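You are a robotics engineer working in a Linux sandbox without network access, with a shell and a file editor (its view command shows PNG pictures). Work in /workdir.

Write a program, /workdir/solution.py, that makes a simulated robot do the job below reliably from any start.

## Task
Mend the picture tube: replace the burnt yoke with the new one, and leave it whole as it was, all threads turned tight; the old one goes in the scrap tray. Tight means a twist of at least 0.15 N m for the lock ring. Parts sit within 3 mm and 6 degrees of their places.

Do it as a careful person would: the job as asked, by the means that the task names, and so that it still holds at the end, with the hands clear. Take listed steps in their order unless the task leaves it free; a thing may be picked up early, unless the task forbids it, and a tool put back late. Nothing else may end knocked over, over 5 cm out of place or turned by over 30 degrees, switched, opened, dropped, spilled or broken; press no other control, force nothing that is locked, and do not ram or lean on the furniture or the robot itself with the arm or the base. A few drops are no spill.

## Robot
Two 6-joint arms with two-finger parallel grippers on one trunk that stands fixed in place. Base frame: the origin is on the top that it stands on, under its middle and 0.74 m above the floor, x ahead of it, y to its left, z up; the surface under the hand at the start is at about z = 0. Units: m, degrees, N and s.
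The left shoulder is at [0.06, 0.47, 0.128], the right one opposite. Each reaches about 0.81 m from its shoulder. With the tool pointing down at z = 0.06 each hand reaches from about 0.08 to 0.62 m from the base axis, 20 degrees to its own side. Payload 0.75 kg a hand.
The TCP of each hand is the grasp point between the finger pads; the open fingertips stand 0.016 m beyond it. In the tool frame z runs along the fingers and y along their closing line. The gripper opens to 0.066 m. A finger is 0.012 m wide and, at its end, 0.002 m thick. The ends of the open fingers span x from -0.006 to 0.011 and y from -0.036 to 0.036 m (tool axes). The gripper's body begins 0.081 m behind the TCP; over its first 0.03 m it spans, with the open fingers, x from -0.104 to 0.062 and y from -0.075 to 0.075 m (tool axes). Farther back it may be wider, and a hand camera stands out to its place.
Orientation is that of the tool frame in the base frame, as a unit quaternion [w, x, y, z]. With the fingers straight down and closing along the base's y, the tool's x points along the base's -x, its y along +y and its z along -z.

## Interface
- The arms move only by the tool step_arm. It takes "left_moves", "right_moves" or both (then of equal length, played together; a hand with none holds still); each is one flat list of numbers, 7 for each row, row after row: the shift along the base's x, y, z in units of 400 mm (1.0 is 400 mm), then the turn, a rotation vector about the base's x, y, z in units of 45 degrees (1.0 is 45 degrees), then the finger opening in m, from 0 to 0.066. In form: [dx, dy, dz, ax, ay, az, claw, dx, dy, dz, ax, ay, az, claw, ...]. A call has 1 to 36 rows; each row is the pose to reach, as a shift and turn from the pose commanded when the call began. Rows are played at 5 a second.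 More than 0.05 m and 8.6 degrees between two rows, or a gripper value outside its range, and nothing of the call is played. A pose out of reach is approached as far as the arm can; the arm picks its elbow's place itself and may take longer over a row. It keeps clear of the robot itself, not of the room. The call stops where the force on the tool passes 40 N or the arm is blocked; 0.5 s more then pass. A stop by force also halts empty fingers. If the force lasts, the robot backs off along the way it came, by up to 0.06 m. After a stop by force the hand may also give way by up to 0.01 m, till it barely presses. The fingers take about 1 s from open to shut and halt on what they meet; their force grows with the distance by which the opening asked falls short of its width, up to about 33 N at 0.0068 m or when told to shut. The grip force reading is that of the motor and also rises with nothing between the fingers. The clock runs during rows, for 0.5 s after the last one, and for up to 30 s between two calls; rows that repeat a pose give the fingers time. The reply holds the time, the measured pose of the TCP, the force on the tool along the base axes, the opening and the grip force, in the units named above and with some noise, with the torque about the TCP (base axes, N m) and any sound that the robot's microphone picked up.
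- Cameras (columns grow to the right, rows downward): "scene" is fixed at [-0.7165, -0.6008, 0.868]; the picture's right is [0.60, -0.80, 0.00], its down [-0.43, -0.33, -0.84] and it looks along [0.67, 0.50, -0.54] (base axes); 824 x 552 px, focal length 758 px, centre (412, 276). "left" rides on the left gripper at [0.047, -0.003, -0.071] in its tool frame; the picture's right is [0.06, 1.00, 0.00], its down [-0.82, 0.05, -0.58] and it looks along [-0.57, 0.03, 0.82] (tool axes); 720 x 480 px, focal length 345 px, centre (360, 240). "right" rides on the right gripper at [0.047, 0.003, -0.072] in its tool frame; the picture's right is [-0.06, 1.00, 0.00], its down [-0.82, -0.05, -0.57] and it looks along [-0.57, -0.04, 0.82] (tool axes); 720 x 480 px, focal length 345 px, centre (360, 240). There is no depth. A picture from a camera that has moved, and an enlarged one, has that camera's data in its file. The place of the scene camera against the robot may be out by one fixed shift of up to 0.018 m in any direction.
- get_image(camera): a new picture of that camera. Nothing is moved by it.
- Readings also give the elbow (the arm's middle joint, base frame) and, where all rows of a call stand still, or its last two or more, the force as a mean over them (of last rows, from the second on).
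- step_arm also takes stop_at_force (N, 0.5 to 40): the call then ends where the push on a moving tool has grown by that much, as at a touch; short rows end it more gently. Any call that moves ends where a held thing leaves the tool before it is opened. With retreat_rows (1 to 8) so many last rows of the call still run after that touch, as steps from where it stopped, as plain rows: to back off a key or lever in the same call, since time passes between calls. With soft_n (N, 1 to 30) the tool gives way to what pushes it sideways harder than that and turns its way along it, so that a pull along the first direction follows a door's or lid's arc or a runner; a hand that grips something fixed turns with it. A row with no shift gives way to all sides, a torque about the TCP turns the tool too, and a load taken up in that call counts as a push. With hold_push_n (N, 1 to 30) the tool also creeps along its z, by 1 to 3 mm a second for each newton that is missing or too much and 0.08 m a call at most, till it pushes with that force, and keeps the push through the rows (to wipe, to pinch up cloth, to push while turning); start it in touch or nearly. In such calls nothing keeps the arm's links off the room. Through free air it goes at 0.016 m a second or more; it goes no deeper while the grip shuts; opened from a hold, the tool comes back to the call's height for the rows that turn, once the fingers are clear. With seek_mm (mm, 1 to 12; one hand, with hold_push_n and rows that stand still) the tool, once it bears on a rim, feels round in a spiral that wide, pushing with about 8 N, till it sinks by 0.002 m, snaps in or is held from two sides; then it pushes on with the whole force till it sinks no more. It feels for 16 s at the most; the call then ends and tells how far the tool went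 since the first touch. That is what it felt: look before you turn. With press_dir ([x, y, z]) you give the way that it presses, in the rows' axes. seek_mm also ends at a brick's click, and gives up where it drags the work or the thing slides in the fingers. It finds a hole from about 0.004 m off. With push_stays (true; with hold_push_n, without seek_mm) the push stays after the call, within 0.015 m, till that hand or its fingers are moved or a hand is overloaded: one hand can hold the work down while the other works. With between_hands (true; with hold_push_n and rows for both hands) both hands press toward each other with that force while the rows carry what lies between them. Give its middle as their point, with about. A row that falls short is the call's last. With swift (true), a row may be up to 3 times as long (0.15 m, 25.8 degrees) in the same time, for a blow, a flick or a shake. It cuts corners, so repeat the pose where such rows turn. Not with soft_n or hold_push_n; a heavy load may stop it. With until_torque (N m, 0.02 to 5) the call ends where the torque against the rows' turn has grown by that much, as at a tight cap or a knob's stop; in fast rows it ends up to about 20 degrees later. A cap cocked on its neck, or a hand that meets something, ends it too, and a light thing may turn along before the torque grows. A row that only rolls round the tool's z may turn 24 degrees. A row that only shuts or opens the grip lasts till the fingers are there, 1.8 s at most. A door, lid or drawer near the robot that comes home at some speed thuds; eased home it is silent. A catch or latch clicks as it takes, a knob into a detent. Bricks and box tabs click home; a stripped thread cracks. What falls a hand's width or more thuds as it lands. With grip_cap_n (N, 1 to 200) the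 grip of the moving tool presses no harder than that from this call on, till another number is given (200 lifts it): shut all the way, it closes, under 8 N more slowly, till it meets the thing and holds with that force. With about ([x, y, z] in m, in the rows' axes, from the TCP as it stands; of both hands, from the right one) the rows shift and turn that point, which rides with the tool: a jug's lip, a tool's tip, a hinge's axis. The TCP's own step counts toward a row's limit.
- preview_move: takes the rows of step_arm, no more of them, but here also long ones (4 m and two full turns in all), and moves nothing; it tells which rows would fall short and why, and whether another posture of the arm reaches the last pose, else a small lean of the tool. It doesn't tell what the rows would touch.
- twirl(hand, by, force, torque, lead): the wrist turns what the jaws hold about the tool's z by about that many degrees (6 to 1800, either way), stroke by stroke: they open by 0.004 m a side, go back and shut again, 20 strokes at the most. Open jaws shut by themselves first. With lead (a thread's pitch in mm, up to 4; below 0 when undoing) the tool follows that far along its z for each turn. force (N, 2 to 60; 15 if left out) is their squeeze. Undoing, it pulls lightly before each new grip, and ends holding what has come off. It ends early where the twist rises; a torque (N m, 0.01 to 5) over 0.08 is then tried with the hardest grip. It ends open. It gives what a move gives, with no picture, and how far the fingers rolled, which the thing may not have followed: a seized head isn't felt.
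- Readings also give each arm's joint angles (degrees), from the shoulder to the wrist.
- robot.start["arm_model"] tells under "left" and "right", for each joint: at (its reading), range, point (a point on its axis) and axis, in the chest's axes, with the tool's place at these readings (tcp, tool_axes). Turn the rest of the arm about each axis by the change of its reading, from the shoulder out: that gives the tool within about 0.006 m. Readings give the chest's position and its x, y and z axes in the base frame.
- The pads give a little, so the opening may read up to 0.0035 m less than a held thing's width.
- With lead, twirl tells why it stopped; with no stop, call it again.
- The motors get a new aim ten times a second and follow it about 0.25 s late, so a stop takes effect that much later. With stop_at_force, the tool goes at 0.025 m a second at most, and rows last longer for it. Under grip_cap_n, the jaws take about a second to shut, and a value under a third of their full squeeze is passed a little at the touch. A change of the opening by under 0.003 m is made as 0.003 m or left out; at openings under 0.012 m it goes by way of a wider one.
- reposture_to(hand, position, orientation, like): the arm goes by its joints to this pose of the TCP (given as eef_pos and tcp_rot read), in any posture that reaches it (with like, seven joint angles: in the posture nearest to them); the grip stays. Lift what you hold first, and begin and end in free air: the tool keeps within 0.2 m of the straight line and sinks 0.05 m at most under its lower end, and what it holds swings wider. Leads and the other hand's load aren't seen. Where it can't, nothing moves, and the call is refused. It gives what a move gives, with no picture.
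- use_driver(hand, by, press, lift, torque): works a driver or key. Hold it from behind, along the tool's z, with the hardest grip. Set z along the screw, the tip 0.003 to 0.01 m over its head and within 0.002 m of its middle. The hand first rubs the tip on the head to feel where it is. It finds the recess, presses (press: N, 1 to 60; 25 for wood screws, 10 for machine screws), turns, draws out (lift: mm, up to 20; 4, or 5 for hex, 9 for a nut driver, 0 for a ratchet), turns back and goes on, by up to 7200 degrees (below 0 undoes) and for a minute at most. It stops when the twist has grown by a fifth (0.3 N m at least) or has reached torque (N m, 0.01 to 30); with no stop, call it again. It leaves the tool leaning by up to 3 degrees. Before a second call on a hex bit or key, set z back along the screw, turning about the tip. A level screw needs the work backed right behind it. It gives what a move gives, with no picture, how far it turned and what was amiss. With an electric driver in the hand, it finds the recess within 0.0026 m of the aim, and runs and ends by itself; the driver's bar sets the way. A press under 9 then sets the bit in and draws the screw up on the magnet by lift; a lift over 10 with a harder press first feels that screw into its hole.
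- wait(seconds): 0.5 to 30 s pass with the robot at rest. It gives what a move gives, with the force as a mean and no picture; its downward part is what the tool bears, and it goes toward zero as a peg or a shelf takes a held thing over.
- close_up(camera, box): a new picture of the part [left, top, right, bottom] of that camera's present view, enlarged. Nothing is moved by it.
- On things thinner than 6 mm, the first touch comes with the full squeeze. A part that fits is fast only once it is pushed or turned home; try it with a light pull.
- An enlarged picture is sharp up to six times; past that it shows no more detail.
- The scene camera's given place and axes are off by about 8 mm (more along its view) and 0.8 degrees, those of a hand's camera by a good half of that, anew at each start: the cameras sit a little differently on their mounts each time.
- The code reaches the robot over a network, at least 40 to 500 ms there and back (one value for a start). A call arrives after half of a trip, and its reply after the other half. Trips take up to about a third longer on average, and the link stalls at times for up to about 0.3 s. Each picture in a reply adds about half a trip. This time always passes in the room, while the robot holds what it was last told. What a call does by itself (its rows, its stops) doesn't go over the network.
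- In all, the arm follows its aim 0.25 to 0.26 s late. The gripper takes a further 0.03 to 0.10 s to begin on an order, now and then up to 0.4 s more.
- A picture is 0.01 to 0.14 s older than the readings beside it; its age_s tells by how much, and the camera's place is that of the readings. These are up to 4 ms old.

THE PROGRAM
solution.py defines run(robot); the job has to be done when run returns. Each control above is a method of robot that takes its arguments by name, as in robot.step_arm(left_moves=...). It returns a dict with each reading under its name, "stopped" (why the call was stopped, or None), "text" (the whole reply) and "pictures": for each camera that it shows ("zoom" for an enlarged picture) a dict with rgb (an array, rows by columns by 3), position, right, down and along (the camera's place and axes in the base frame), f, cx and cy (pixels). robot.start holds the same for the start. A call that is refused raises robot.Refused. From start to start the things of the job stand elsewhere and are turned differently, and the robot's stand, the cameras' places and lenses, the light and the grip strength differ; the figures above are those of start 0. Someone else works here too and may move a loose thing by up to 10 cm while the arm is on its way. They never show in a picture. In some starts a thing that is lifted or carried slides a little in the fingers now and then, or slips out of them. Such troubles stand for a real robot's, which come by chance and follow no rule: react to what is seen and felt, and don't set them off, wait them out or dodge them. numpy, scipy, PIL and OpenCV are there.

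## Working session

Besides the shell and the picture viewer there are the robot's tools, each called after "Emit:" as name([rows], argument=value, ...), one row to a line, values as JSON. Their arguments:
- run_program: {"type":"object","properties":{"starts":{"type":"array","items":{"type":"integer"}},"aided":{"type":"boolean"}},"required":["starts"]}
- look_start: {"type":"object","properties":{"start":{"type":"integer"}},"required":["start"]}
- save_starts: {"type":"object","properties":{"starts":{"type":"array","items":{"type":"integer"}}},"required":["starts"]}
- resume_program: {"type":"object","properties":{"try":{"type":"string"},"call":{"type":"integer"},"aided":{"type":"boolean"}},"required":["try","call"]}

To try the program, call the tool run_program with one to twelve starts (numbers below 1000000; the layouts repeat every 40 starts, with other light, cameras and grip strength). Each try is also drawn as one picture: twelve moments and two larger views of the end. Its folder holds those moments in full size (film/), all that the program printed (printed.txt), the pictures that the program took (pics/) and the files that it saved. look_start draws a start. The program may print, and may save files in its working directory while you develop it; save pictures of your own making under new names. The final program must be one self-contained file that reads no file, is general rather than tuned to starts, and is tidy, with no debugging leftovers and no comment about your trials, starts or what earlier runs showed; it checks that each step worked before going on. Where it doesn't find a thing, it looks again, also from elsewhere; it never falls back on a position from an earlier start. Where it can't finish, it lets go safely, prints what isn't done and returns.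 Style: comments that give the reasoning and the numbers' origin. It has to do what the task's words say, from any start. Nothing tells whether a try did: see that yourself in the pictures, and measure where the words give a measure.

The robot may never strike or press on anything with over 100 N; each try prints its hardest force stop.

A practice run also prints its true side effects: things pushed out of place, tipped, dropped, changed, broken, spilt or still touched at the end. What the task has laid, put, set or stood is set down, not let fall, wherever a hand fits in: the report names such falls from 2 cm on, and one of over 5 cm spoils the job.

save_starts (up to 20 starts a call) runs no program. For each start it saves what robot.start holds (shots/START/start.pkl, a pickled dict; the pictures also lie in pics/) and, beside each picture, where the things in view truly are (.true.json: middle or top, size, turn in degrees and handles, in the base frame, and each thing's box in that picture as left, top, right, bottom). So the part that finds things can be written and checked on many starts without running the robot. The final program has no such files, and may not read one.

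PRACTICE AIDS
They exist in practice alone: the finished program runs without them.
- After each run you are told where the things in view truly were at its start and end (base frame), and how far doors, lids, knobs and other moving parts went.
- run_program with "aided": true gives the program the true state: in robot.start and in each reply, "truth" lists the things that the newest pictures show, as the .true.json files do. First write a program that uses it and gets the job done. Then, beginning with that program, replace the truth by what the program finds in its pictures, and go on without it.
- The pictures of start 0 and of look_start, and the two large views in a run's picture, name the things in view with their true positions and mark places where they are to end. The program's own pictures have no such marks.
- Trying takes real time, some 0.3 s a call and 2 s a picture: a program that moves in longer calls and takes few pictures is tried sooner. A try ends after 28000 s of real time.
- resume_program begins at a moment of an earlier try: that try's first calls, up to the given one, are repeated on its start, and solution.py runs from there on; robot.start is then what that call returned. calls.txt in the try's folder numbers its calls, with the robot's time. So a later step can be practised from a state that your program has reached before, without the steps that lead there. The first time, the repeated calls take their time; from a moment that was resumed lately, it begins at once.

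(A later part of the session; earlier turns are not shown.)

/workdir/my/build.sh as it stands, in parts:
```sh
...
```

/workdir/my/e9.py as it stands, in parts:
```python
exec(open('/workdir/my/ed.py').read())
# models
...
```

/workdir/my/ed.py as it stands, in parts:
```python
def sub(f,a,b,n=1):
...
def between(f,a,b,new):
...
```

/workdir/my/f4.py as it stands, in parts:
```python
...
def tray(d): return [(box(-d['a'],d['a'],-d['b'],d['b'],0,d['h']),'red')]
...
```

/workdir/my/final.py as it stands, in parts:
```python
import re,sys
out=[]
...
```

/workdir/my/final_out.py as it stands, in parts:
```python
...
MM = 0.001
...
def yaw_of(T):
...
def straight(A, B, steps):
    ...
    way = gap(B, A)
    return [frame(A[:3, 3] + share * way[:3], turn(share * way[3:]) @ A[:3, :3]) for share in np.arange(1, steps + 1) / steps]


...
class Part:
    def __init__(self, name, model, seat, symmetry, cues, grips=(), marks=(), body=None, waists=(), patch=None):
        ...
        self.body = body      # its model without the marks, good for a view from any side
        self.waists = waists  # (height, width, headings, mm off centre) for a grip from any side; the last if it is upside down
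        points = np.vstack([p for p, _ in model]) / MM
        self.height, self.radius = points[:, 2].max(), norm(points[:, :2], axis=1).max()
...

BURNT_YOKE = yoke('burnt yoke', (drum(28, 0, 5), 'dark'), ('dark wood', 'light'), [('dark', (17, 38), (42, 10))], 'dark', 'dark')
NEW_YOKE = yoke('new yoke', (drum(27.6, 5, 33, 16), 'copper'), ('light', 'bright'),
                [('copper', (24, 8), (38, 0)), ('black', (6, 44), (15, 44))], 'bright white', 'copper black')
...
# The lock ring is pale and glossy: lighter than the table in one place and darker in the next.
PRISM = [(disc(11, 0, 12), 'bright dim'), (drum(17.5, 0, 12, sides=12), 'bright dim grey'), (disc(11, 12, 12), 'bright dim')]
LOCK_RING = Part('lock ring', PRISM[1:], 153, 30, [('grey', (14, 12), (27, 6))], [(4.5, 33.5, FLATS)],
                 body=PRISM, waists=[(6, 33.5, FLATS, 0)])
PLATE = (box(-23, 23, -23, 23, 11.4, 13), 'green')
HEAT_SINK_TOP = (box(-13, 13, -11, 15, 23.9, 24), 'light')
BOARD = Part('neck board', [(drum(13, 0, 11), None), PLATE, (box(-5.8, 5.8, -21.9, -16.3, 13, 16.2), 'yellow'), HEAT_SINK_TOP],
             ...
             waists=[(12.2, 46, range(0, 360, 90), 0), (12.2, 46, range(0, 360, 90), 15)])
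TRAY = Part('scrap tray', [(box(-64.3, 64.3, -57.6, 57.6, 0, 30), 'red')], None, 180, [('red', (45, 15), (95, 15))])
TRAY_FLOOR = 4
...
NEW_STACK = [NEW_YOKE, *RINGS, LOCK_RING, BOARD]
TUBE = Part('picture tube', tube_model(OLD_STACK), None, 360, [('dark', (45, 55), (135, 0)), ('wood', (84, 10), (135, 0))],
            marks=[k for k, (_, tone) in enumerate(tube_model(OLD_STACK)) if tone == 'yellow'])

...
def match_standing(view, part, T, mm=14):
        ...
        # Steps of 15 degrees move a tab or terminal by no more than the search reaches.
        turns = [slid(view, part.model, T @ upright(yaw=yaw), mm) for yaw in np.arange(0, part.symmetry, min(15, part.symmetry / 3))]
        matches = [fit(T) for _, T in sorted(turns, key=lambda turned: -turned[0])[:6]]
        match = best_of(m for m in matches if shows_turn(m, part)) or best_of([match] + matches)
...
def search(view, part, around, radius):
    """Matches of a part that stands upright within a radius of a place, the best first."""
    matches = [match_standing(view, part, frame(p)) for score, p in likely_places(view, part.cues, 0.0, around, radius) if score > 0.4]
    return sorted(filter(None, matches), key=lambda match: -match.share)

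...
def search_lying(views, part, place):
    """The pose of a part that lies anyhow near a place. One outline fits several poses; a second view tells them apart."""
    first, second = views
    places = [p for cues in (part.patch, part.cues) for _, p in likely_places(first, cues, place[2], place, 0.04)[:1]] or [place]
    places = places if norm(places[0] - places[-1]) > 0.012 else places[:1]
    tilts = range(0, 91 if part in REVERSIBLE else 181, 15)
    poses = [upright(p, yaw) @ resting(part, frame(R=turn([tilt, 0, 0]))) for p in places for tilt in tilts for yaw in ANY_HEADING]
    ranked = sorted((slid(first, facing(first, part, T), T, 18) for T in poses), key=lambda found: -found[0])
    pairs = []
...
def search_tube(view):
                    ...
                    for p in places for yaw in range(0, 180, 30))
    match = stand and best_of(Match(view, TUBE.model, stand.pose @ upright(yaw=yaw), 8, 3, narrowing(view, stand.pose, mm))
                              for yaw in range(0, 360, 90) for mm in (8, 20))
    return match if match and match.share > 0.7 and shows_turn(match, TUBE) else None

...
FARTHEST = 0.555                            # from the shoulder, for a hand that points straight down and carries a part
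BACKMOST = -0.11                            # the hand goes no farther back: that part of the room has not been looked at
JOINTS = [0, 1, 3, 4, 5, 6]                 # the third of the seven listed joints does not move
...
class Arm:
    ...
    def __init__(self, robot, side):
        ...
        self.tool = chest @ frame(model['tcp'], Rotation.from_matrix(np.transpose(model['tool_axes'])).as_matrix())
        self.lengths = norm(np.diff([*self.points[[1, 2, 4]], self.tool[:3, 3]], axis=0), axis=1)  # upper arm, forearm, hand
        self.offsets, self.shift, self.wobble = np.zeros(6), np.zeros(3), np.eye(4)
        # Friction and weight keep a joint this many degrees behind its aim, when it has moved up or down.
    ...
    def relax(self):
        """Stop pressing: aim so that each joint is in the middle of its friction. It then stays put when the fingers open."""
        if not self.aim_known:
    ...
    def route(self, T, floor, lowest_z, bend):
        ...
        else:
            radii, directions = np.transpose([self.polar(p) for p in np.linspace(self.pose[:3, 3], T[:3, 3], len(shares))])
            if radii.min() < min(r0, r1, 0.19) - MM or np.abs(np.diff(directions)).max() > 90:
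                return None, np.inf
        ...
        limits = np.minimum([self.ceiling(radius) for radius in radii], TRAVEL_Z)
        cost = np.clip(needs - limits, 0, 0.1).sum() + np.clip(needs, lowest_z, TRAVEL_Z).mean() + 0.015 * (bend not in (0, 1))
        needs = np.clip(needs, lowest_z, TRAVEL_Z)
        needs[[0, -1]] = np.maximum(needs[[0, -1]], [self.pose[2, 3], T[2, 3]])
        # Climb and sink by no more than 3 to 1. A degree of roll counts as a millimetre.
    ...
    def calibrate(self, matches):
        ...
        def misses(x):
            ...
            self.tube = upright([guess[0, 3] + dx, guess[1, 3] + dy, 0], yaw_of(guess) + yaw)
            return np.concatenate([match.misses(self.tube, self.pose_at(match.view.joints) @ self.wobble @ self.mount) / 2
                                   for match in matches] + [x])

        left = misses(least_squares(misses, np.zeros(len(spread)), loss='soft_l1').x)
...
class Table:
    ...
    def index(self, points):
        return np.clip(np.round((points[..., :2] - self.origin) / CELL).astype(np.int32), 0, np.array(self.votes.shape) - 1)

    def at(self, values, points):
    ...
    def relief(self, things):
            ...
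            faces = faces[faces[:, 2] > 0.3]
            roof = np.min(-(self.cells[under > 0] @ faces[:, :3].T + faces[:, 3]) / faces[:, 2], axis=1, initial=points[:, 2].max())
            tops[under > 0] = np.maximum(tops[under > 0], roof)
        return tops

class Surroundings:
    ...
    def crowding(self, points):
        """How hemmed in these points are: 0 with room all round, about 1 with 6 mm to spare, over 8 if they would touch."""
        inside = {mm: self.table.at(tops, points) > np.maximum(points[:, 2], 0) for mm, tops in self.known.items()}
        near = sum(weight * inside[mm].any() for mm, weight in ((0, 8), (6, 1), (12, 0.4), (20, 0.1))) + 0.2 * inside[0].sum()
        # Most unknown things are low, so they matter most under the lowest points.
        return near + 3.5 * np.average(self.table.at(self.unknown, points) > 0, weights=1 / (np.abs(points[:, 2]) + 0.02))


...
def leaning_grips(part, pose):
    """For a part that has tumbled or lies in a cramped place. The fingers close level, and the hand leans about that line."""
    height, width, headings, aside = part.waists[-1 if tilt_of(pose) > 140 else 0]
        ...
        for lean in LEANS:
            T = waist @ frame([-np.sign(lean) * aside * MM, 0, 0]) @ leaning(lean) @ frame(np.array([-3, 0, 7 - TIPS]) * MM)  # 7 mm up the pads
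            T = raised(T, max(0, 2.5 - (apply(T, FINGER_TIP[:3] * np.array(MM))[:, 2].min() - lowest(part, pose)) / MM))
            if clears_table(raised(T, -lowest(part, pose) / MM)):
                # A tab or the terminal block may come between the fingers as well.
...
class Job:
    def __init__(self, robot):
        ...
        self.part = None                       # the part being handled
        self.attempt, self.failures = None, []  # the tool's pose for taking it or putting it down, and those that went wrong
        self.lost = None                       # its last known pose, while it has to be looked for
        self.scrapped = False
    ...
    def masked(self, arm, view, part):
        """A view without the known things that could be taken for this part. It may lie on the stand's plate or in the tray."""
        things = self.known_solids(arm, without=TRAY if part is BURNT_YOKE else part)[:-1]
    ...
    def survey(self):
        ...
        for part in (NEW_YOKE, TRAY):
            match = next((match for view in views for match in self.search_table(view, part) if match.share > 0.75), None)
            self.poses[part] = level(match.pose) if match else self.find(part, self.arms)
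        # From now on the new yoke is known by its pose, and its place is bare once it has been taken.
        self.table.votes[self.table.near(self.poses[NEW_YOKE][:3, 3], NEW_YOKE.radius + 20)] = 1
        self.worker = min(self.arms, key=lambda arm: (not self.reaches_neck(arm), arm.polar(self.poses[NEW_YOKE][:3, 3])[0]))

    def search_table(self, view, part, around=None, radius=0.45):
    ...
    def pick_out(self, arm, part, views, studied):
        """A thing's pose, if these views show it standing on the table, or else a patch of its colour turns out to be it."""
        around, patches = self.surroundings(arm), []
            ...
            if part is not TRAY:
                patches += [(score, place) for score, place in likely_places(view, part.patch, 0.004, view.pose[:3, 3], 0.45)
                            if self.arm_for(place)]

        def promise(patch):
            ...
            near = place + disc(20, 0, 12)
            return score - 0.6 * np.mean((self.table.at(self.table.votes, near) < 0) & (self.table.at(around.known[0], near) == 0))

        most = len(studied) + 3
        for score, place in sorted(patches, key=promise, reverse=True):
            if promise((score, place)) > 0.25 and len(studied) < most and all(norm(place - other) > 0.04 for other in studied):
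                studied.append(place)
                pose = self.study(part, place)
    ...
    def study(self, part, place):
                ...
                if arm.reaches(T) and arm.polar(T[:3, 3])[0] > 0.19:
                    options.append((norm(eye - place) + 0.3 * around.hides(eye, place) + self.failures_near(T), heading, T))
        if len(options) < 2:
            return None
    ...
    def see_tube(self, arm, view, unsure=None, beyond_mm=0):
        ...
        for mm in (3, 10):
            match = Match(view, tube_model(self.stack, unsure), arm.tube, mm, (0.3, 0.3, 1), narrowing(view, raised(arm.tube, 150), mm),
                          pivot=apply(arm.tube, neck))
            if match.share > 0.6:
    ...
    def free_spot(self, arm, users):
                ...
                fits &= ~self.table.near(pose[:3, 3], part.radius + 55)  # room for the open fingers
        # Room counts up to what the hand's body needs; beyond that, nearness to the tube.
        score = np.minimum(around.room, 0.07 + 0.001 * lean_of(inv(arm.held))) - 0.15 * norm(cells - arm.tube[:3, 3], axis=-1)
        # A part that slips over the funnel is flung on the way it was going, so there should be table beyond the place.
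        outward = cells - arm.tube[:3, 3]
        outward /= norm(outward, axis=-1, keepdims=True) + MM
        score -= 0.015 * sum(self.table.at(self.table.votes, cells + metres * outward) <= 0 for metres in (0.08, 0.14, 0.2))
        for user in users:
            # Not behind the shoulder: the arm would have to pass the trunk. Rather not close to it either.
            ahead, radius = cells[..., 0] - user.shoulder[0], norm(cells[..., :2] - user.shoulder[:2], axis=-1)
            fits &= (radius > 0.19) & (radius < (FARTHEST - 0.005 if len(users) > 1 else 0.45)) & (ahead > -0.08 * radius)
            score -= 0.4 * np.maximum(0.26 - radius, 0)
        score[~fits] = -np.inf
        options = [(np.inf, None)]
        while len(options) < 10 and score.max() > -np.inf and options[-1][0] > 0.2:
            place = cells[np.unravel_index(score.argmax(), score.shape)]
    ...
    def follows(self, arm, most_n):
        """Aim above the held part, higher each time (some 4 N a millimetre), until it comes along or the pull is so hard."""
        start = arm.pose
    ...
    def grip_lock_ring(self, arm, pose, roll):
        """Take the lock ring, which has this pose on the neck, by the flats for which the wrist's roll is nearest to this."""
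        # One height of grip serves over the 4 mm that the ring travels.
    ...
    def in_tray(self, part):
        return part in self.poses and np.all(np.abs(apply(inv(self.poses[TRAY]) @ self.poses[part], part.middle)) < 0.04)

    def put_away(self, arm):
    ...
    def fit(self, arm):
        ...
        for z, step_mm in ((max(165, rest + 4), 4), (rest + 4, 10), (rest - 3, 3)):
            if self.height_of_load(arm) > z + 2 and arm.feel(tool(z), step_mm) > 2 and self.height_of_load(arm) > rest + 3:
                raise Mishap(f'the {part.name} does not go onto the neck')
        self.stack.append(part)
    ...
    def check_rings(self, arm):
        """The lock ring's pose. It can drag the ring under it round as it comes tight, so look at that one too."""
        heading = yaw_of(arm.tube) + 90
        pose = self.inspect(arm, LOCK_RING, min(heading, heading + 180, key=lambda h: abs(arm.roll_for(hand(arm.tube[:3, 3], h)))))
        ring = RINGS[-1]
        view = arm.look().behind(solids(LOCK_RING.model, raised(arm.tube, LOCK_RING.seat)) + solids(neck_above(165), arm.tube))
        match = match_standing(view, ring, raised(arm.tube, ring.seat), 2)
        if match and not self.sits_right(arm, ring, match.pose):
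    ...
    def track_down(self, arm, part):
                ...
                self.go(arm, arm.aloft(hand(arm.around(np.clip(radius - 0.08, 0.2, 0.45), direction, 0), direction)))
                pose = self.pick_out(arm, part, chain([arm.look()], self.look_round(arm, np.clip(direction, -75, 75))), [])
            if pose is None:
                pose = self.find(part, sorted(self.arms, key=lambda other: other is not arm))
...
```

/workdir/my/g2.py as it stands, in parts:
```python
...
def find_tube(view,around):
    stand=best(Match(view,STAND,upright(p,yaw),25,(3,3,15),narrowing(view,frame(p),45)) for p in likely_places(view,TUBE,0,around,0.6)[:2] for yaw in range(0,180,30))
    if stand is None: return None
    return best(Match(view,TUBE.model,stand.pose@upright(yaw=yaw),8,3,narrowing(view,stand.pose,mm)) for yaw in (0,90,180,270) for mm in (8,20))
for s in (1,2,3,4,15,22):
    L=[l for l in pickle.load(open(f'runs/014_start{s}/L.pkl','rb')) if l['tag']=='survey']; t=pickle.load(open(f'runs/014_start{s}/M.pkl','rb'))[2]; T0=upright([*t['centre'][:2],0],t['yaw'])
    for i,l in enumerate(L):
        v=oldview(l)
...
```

```bash
cd /workdir; cat my/ed.py; cat > my/e10.py <<'E'
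exec(open('/workdir/my/ed.py').read())
sub(P1,"""    return [frame(A[:3, 3] + share * way[:3], turn(share * way[3:]) @ A[:3, :3]) for share in np.arange(1, steps + 1) / steps]""",
"""    return [frame(A[:3, 3] + share * way[:3], turn(share * way[3:]) @ A[:3, :3])
            for share in np.arange(1, steps + 1) / steps]""")
sub(P2,"""        self.waists = waists  # (height, width, headings, mm off centre) for a grip from any side; the last if it is upside down
""","""        # For a grip from any side: (height, width, headings, mm off centre). The last serves if it is upside down.
        self.waists = waists
""")
sub(P2,"""('dark wood', 'light'), [('dark', (17, 38), (42, 10))], 'dark', 'dark')""","""('dark wood', 'light'),
                  [('dark', (17, 38), (42, 10))], 'dark', 'dark')""")
sub(P2,"""'bright dim grey'), (disc(11, 12, 12), 'bright dim')]""","""'bright dim grey'),
         (disc(11, 12, 12), 'bright dim')]""")
between(P2,"HEAT_SINK_TOP = (box","TRAY = Part(","""TERMINAL = (box(-5.8, 5.8, -21.9, -16.3, 13, 16.2), 'yellow')
HEAT_SINK_TOP = (box(-13, 13, -11, 15, 23.9, 24), 'light')
BOARD = Part('neck board', [(drum(13, 0, 11), None), PLATE, TERMINAL, HEAT_SINK_TOP], 174, 360,
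             [('green', (20, 13), (37, 13)), ('green', (20, 13), (6, 24))], [(15.5, 27, (90, 270))], marks=(2,),
             body=[(drum(13, 0, 11.4), 'white'), PLATE, (box(-15, 15, -15, 15, 13, 23.8), None), HEAT_SINK_TOP],
             # It has no rest between upside down and a tilt of 46 degrees. Held near one edge, it tips that far.
             waists=[(12.2, 46, range(0, 360, 90), 0), (12.2, 46, range(0, 360, 90), 15)])
""")
sub(P2,"""None, 360, [('dark', (45, 55), (135, 0)), ('wood', (84, 10), (135, 0))],""","""None, 360,
            [('dark', (45, 55), (135, 0)), ('wood', (84, 10), (135, 0))],""")
sub(P3,"""        turns = [slid(view, part.model, T @ upright(yaw=yaw), mm) for yaw in np.arange(0, part.symmetry, min(15, part.symmetry / 3))]""",
"""        turns = [slid(view, part.model, T @ upright(yaw=yaw), mm)
                 for yaw in np.arange(0, part.symmetry, min(15, part.symmetry / 3))]""")
sub(P3,"""    matches = [match_standing(view, part, frame(p)) for score, p in likely_places(view, part.cues, 0.0, around, radius) if score > 0.4]""",
"""    matches = [match_standing(view, part, frame(p))
               for score, p in likely_places(view, part.cues, 0.0, around, radius) if score > 0.4]""")
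sub(P3,"""One outline fits several poses; a second view tells them apart.""","""One outline fits several poses, so it takes two views.""")
sub(P3,"""    places = [p for cues in (part.patch, part.cues) for _, p in likely_places(first, cues, place[2], place, 0.04)[:1]] or [place]""",
"""    places = [p for cues in (part.patch, part.cues)
              for _, p in likely_places(first, cues, place[2], place, 0.04)[:1]] or [place]""")
sub(P3,"""    poses = [upright(p, yaw) @ resting(part, frame(R=turn([tilt, 0, 0]))) for p in places for tilt in tilts for yaw in ANY_HEADING]""",
"""    poses = [upright(p, yaw) @ resting(part, frame(R=turn([tilt, 0, 0])))
             for p in places for tilt in tilts for yaw in ANY_HEADING]""")
sub(P3,"""    match = stand and best_of(Match(view, TUBE.model, stand.pose @ upright(yaw=yaw), 8, 3, narrowing(view, stand.pose, mm))
                              for yaw in range(0, 360, 90) for mm in (8, 20))
""","""    if stand is None:
        return None
    match = best_of(Match(view, TUBE.model, stand.pose @ upright(yaw=yaw), 8, 3, narrowing(view, stand.pose, mm))
                    for yaw in range(0, 360, 90) for mm in (8, 20))
""")
sub(P3,"return match if match and match.share > 0.7 and shows_turn(match, TUBE)","return match if match.share > 0.7 and shows_turn(match, TUBE)")
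sub(P4,"# the hand goes no farther back: that part of the room has not been looked at","# the hand goes no farther back: that part of the room is not looked at")
sub(P4,"""        self.lengths = norm(np.diff([*self.points[[1, 2, 4]], self.tool[:3, 3]], axis=0), axis=1)  # upper arm, forearm, hand
""","""        # Of the upper arm, the forearm and the hand.
        self.lengths = norm(np.diff([*self.points[[1, 2, 4]], self.tool[:3, 3]], axis=0), axis=1)
""")
sub(P4,"Stop pressing: aim so that each joint is in the middle of its friction. It then stays put when the fingers open.","Stop pressing: with each joint in the middle of its friction, the arm stays put when the fingers open.")
sub(P4,"""            radii, directions = np.transpose([self.polar(p) for p in np.linspace(self.pose[:3, 3], T[:3, 3], len(shares))])
""","""            places = np.linspace(self.pose[:3, 3], T[:3, 3], len(shares))
            radii, directions = np.transpose([self.polar(p) for p in places])
""")
sub(P4,"""        cost = np.clip(needs - limits, 0, 0.1).sum() + np.clip(needs, lowest_z, TRAVEL_Z).mean() + 0.015 * (bend not in (0, 1))
        needs = np.clip(needs, lowest_z, TRAVEL_Z)
""","""        too_low = np.clip(needs - limits, 0, 0.1).sum()
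        needs = np.clip(needs, lowest_z, TRAVEL_Z)
        cost = too_low + needs.mean() + 0.015 * (bend not in (0, 1))
""")
sub(P4,"""            return np.concatenate([match.misses(self.tube, self.pose_at(match.view.joints) @ self.wobble @ self.mount) / 2
                                   for match in matches] + [x])
""","""            pixels = [match.misses(self.tube, self.pose_at(match.view.joints) @ self.wobble @ self.mount)
                      for match in matches]
            return np.r_[np.concatenate(pixels) / 2, x]  # an edge is trusted to 2 pixels
""")
sub(P5,"""        return np.clip(np.round((points[..., :2] - self.origin) / CELL).astype(np.int32), 0, np.array(self.votes.shape) - 1)
""","""        ij = np.round((points[..., :2] - self.origin) / CELL).astype(np.int32)
        return np.clip(ij, 0, np.array(self.votes.shape) - 1)
""")
sub(P5,"""            roof = np.min(-(self.cells[under > 0] @ faces[:, :3].T + faces[:, 3]) / faces[:, 2], axis=1, initial=points[:, 2].max())
            tops[under > 0] = np.maximum(tops[under > 0], roof)
""","""            planes = -(self.cells[under > 0] @ faces[:, :3].T + faces[:, 3]) / faces[:, 2]
            tops[under > 0] = np.maximum(tops[under > 0], np.min(planes, axis=1, initial=points[:, 2].max()))
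""")
sub(P5,"0 with room all round, about 1 with 6 mm to spare, over 8 if they would touch.","0 with room all round, about 1 with 6 mm to spare, over 8 if they touch.")
sub(P5,"""(20, 0.1))) + 0.2 * inside[0].sum()
""","""(20, 0.1)))
""")
sub(P5,"""        return near + 3.5 * np.average(self.table.at(self.unknown, points) > 0, weights=1 / (np.abs(points[:, 2]) + 0.02))
""","""        unknown = np.average(self.table.at(self.unknown, points) > 0, weights=1 / (np.abs(points[:, 2]) + 0.02))
        return near + 0.2 * inside[0].sum() + 3.5 * unknown
""")
sub(P6,"For a part that has tumbled or lies in a cramped place. The fingers close level, and the hand leans about that line.","For a part that has tumbled or is hemmed in. The fingers close level, and the hand leans about that line.")
sub(P6,"""            T = waist @ frame([-np.sign(lean) * aside * MM, 0, 0]) @ leaning(lean) @ frame(np.array([-3, 0, 7 - TIPS]) * MM)  # 7 mm up the pads
""","""            T = waist @ frame([-np.sign(lean) * aside * MM, 0, 0]) @ leaning(lean)
            T = T @ frame(np.array([-3, 0, 7 - TIPS]) * MM)  # 7 mm up the pads, but with their tips above the table
""")
sub(P6,"""        self.attempt, self.failures = None, []  # the tool's pose for taking it or putting it down, and those that went wrong
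""","""        self.attempt = None                    # the tool's pose for taking it or putting it down
        self.failures = []                     # the attempts that went wrong
""")
sub(P6,"A view without the known things that could be taken for this part. It may lie on the stand's plate or in the tray.","A view with the known things hidden, but for the stand's plate and the tray, where this part may lie.")
sub(P6,"""            match = next((match for view in views for match in self.search_table(view, part) if match.share > 0.75), None)
""","""            matches = (match for view in views for match in self.search_table(view, part))
            match = next((match for match in matches if match.share > 0.75), None)
""")
sub(P6,"""        self.table.votes[self.table.near(self.poses[NEW_YOKE][:3, 3], NEW_YOKE.radius + 20)] = 1
        self.worker = min(self.arms, key=lambda arm: (not self.reaches_neck(arm), arm.polar(self.poses[NEW_YOKE][:3, 3])[0]))
""","""        place = self.poses[NEW_YOKE][:3, 3]
        self.table.votes[self.table.near(place, NEW_YOKE.radius + 20)] = 1
        self.worker = min(self.arms, key=lambda arm: (not self.reaches_neck(arm), arm.polar(place)[0]))
""")
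sub(P6,"A thing's pose, if these views show it standing on the table, or else a patch of its colour turns out to be it.","A thing's pose, if these views show it standing on the table, or a patch of its colour proves to be it.")
sub(P6,"""                patches += [(score, place) for score, place in likely_places(view, part.patch, 0.004, view.pose[:3, 3], 0.45)
                            if self.arm_for(place)]
""","""                likely = likely_places(view, part.patch, 0.004, view.pose[:3, 3], 0.45)
                patches += [(score, place) for score, place in likely if self.arm_for(place)]
""")
sub(P6,"""            return score - 0.6 * np.mean((self.table.at(self.table.votes, near) < 0) & (self.table.at(around.known[0], near) == 0))
""","""            covered = (self.table.at(self.table.votes, near) < 0) & (self.table.at(around.known[0], near) == 0)
            return score - 0.6 * np.mean(covered)
""")
sub(P6,"""            if promise((score, place)) > 0.25 and len(studied) < most and all(norm(place - other) > 0.04 for other in studied):
""","""            is_new = all(norm(place - other) > 0.04 for other in studied)
            if is_new and promise((score, place)) > 0.25 and len(studied) < most:
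""")
sub(P6,"""                    options.append((norm(eye - place) + 0.3 * around.hides(eye, place) + self.failures_near(T), heading, T))
""","""                    cost = norm(eye - place) + 0.3 * around.hides(eye, place) + self.failures_near(T)
                    options.append((cost, heading, T))
""")
sub(P6,"""mm, (0.3, 0.3, 1), narrowing(view, raised(arm.tube, 150), mm),
                          pivot=apply(arm.tube, neck))""","""mm, (0.3, 0.3, 1),
                          narrowing(view, raised(arm.tube, 150), mm), pivot=apply(arm.tube, neck))""")
between(P6,"        # Room counts up to what the hand's body needs","        score[~fits] = -np.inf","""        # Room counts up to what the hand's body needs; beyond that, nearness to the tube.
        outward = cells - arm.tube[:3, 3]
        distance = norm(outward, axis=-1)
        score = np.minimum(around.room, 0.07 + 0.001 * lean_of(inv(arm.held))) - 0.15 * distance
        # A part that slips over the funnel is flung on the way it was going, so there should be table beyond the place.
        for beyond in (0.08, 0.14, 0.2):
            score -= 0.015 * (self.table.at(self.table.votes, cells + beyond * outward / (distance[..., None] + MM)) <= 0)
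        farthest = FARTHEST - 0.005 if len(users) > 1 else 0.45
        for user in users:
            # Not behind the shoulder: the arm would have to pass the trunk. Rather not close to it either.
            ahead, radius = cells[..., 0] - user.shoulder[0], norm(cells[..., :2] - user.shoulder[:2], axis=-1)
            fits &= (radius > 0.19) & (radius < farthest) & (ahead > -0.08 * radius)
            score -= 0.4 * np.maximum(0.26 - radius, 0)
""")
sub(P6,"""        for beyond in (0.08, 0.14, 0.2):
            score -= 0.015 * (self.table.at(self.table.votes, cells + beyond * outward / (distance[..., None] + MM)) <= 0)
""","""        outward /= distance[..., None] + MM
        for beyond in (0.08, 0.14, 0.2):
            score -= 0.015 * (self.table.at(self.table.votes, cells + beyond * outward) <= 0)
""")
sub(P6,"Aim above the held part, higher each time (some 4 N a millimetre), until it comes along or the pull is so hard.","Aim ever higher above the held part (some 4 N a millimetre), until it comes along or the pull is so hard.")
sub(P6,"Take the lock ring, which has this pose on the neck, by the flats for which the wrist's roll is nearest to this.","Take the lock ring, which has this pose on the neck, by the flats that are nearest to this roll.")
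sub(P6,"""        return part in self.poses and np.all(np.abs(apply(inv(self.poses[TRAY]) @ self.poses[part], part.middle)) < 0.04)
""","""        if part not in self.poses:
            return False
        return np.all(np.abs(apply(inv(self.poses[TRAY]) @ self.poses[part], part.middle)) < 0.04)
""")
sub(P6,"""            if self.height_of_load(arm) > z + 2 and arm.feel(tool(z), step_mm) > 2 and self.height_of_load(arm) > rest + 3:
""","""            held_up = self.height_of_load(arm) > z + 2 and arm.feel(tool(z), step_mm) > 2
            if held_up and self.height_of_load(arm) > rest + 3:
""")
between(P6,"        heading = yaw_of(arm.tube) + 90\n","        match = match_standing(view, ring,","""        headings = yaw_of(arm.tube) + np.array([90, 270])  # from these both of its tabs show
        pose = self.inspect(arm, LOCK_RING, min(headings, key=lambda h: abs(arm.roll_for(hand(arm.tube[:3, 3], h)))))
        ring = RINGS[-1]
        over_it = solids(LOCK_RING.model, raised(arm.tube, LOCK_RING.seat)) + solids(neck_above(165), arm.tube)
        view = arm.look().behind(over_it)
""")
sub(P6,"""                pose = self.pick_out(arm, part, chain([arm.look()], self.look_round(arm, np.clip(direction, -75, 75))), [])
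""","""                views = chain([arm.look()], self.look_round(arm, np.clip(direction, -75, 75)))
                pose = self.pick_out(arm, part, views, [])
""")
E
python3 my/e10.py; python3 my/final.py my/final_out.py; python3 -m py_compile my/final_out.py; python3 my/names.py my/final_out.py; awk 'length>120{print FNR": "$0}' my/final_out.py; diff -r my/src_030 src | grep -c '^[<>]'; sed -n 50,66p src/p2_parts.py
```

```text
def sub(f,a,b,n=1):
    s=open(f).read(); assert s.count(a)>=1,(f,a); assert n==0 or s.count(a)==n,(f,a,s.count(a)); open(f,'w').write(s.replace(a,b))
def between(f,a,b,new):
    s=open(f).read(); assert s.count(a)==1,(f,a,s.count(a)); i=s.index(a); j=s.index(b,i); open(f,'w').write(s[:i]+new+s[j:])
P1,P2,P3,P4,P5,P6=['/workdir/src/'+n for n in('p1_geom.py','p2_parts.py','p3_vis.py','p4_arm.py','p5_table.py','p6_job.py')]
unused local straight way
unused local search_lying tilts
unused local travel at
unused local search_table room
unused globals ['run', '_']
unused methods [] unused attrs set()
147
                [('copper', (24, 8), (38, 0)), ('black', (6, 44), (15, 44))], 'bright white', 'copper black')
RINGS = [magnet_ring('red', 129), magnet_ring('green', 137), magnet_ring('blue', 145)]
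# The lock ring is pale and glossy: lighter than the table in one place and darker in the next.
PRISM = [(disc(11, 0, 12), 'bright dim'), (drum(17.5, 0, 12, sides=12), 'bright dim grey'),
         (disc(11, 12, 12), 'bright dim')]
LOCK_RING = Part('lock ring', PRISM[1:], 153, 30, [('grey', (14, 12), (27, 6))], [(4.5, 33.5, FLATS)],
                 body=PRISM, waists=[(6, 33.5, FLATS, 0)])
PLATE = (box(-23, 23, -23, 23, 11.4, 13), 'green')
TERMINAL = (box(-5.8, 5.8, -21.9, -16.3, 13, 16.2), 'yellow')
HEAT_SINK_TOP = (box(-13, 13, -11, 15, 23.9, 24), 'light')
BOARD = Part('neck board', [(drum(13, 0, 11), None), PLATE, TERMINAL, HEAT_SINK_TOP], 174, 360,
             [('green', (20, 13), (37, 13)), ('green', (20, 13), (6, 24))], [(15.5, 27, (90, 270))], marks=(2,),
             body=[(drum(13, 0, 11.4), 'white'), PLATE, (box(-15, 15, -15, 15, 13, 23.8), None), HEAT_SINK_TOP],
             # It has no rest between upside down and a tilt of 46 degrees. Held near one edge, it tips that far.
             waists=[(12.2, 46, range(0, 360, 90), 0), (12.2, 46, range(0, 360, 90), 15)])
TRAY = Part('scrap tray', [(box(-64.3, 64.3, -57.6, 57.6, 0, 30), 'red')], None, 180, [('red', (45, 15), (95, 15))])
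TRAY_FLOOR = 4
```

```bash
cd /workdir; bash my/build.sh; timeout 500 python3 my/i2.py 2>&1 | tail -8 | cut -c1-160; rm -rf my/src_032; cp -r src my/src_032; bash my/build.sh; df -h /workdir | tail -1
```

```text
  File "/workdir/my/i2.py", line 42, in <module>
    tile(ims,'my/a.png',3)
    ~~~~^^^^^^^^^^^^^^^^^^
  File "<string>", line 30, in tile
    return _nx.concatenate(arrs, 0, dtype=dtype, casting=casting)
           ~~~~~~~~~~~~~~~^^^^^^^^^^^^^^^^^^^^^^^^^^^^^^^^^^^^^^^
ValueError: need at least one array to concatenate
/dev/vda        252G  3.0G   79G   4% /
```

```bash
cd /workdir; sed -n 1,42p my/i2.py | cut -c1-220; timeout 500 python3 my/i2.py runs/030_start68 runs/030_start76 2>&1 | tail -22 | cut -c1-160
```

```text
exec(open('/workdir/my/nb.py').read())
PARTS={p.name:p for p in OLD_STACK+[NEW_YOKE,TRAY]}
def job_of(run,call=None):
    S=pickle.load(open(run+'/S.pkl','rb')); R=S[min(S) if call is None else max(c for c in S if c<=call)]
    job=Job.__new__(Job); job.arms=[arm_of(run,s,call) for s in('right','left')]; job.table=Table(); job.stack=[PARTS[n] for n in R['stack']]; job.unsure=set()
    job.worker=job.arms[R['worker']]; job.arm=job.arms[R['arm']]; job.poses={PARTS[n]:T for n,T in R['poses'].items()}
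    job.table.votes=R['votes']*1.; job.failures=[]; job.attempt=None; job.wrong_way_up=job.scrapped=False; job.lost=None; job.part=None
    return job
PATHS=[]; JS=[]
LO=np.array([-175,-104,2,-175,-105,-175]); HI=np.array([175,70,178,175,126,175])
def follow(self,postures,learn=True):
    PATHS.append(np.array([self.pose_at(j)[:3,3] for j in postures])); self.joints=postures[-1]; JS.append(np.array(postures))
    P=np.array(postures)
    if (P<LO).any() or (P>HI).any(): print('LIMIT',self.side,P.min(0),P.max(0))
Arm.follow=follow; Arm.take_aim=lambda s:None
if __name__=='__main__':
  ims=[]
  for r in sys.argv[1:]:
    if not os.path.exists(r+'/S.pkl'): continue
    job=job_of(r); PATHS.clear(); t=time.time(); out=[]; carried=[]
    for part in OLD_STACK[::-1]:
        arm=next((a for a in job.arms if part is BURNT_YOKE and job.reaches_neck(a) and not job.overreach(a,job.poses[TRAY][:3,3])),job.worker)
        pose=raised(arm.tube,part.seat); g=job.best_grip(arm,part,pose).pose; arm.opening=.066
        job.go(arm,raised(arm.tube,196)@g); arm.load,arm.held,arm.opening=part,inv(g),part.grips[0][1]*MM; job.stack.remove(part)
        if part is BURNT_YOKE and not job.overreach(arm,job.poses[TRAY][:3,3]): spot=job.best_turn(arm,job.surroundings(arm),job.poses[TRAY][:3,3]*[1,1,0]+[0,0,.004])[1]
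        else: spot=job.free_spot(arm,job.arms if part is BURNT_YOKE else [arm])
        c=job.drawback(arm,job.surroundings(arm),spot@g)
        job.go(arm,raised(spot@g,CARRY)); P=PATHS[-1]; carried.append(P); foot=P[:,2]-g[2,3]
        out.append('%s c%.2f'%(part.name[:5],c)); job.poses[part]=spot; arm.load=None
    for part in NEW_STACK+[BURNT_YOKE]:
        arm=job.worker if part is not BURNT_YOKE else min(job.arms,key=lambda a:job.overreach(a,job.poses[TRAY][:3,3]))
        if part is BURNT_YOKE and job.in_tray(part): continue
        g=job.best_grip(arm,part,job.poses[part]); T=job.poses[part]@g.pose; out.append('%s %s %.2f'%(part.name[:3],g.plain*1,job.drawback(arm,job.surroundings(arm,part),T))); del job.poses[part]
        if part is BURNT_YOKE:
            arm.load,arm.held=part,inv(g.pose); out.append('tray %.2f'%job.best_turn(arm,job.surroundings(arm),job.poses[TRAY][:3,3]*[1,1,0]+[0,0,.004])[0])
    print(r[5:],'%.1fs'%(time.time()-t),' | '.join(out))
    a=job.surroundings(job.worker); im=np.zeros((250,450,3),np.uint8); im[a.room>0]=(200,230,200); im[a.unknown>0]=(90,90,90); k=a.known[0]; im[k>0]=np.clip(np.c_[80+k[k>0]*900,k[k>0]*600,k[k>0]*0],0,255)
    im=cv2.resize(im,None,fx=3,fy=3,interpolation=cv2.INTER_NEAREST)
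    for P in carried:
        for p in P: cv2.circle(im,tuple(((p[1::-1]-job.table.origin[::-1])/CELL*3).astype(int).tolist()),2,(0,0,255) if p[2]<.15 else (255,0,255),-1)
    ims.append(cv2.resize(im[::-1,::-1][130:700,200:1150],None,fx=.6,fy=.6,interpolation=cv2.INTER_AREA))
  tile(ims,'my/a.png',3)
030_start68 6.6s neck  c0.00 | lock  c0.05 | blue  c0.00 | green c0.00 | red r c0.00 | burnt c0.00 | new 1 1.50 | red 1 0.00 | gre 1 0.00 | blu 1 0.00 | loc 1 0
030_start76 5.6s neck  c0.00 | lock  c0.00 | blue  c0.00 | green c0.00 | red r c0.11 | burnt c0.00 | new 1 0.00 | red 1 0.11 | gre 1 0.00 | blu 1 0.00 | loc 1 0
```

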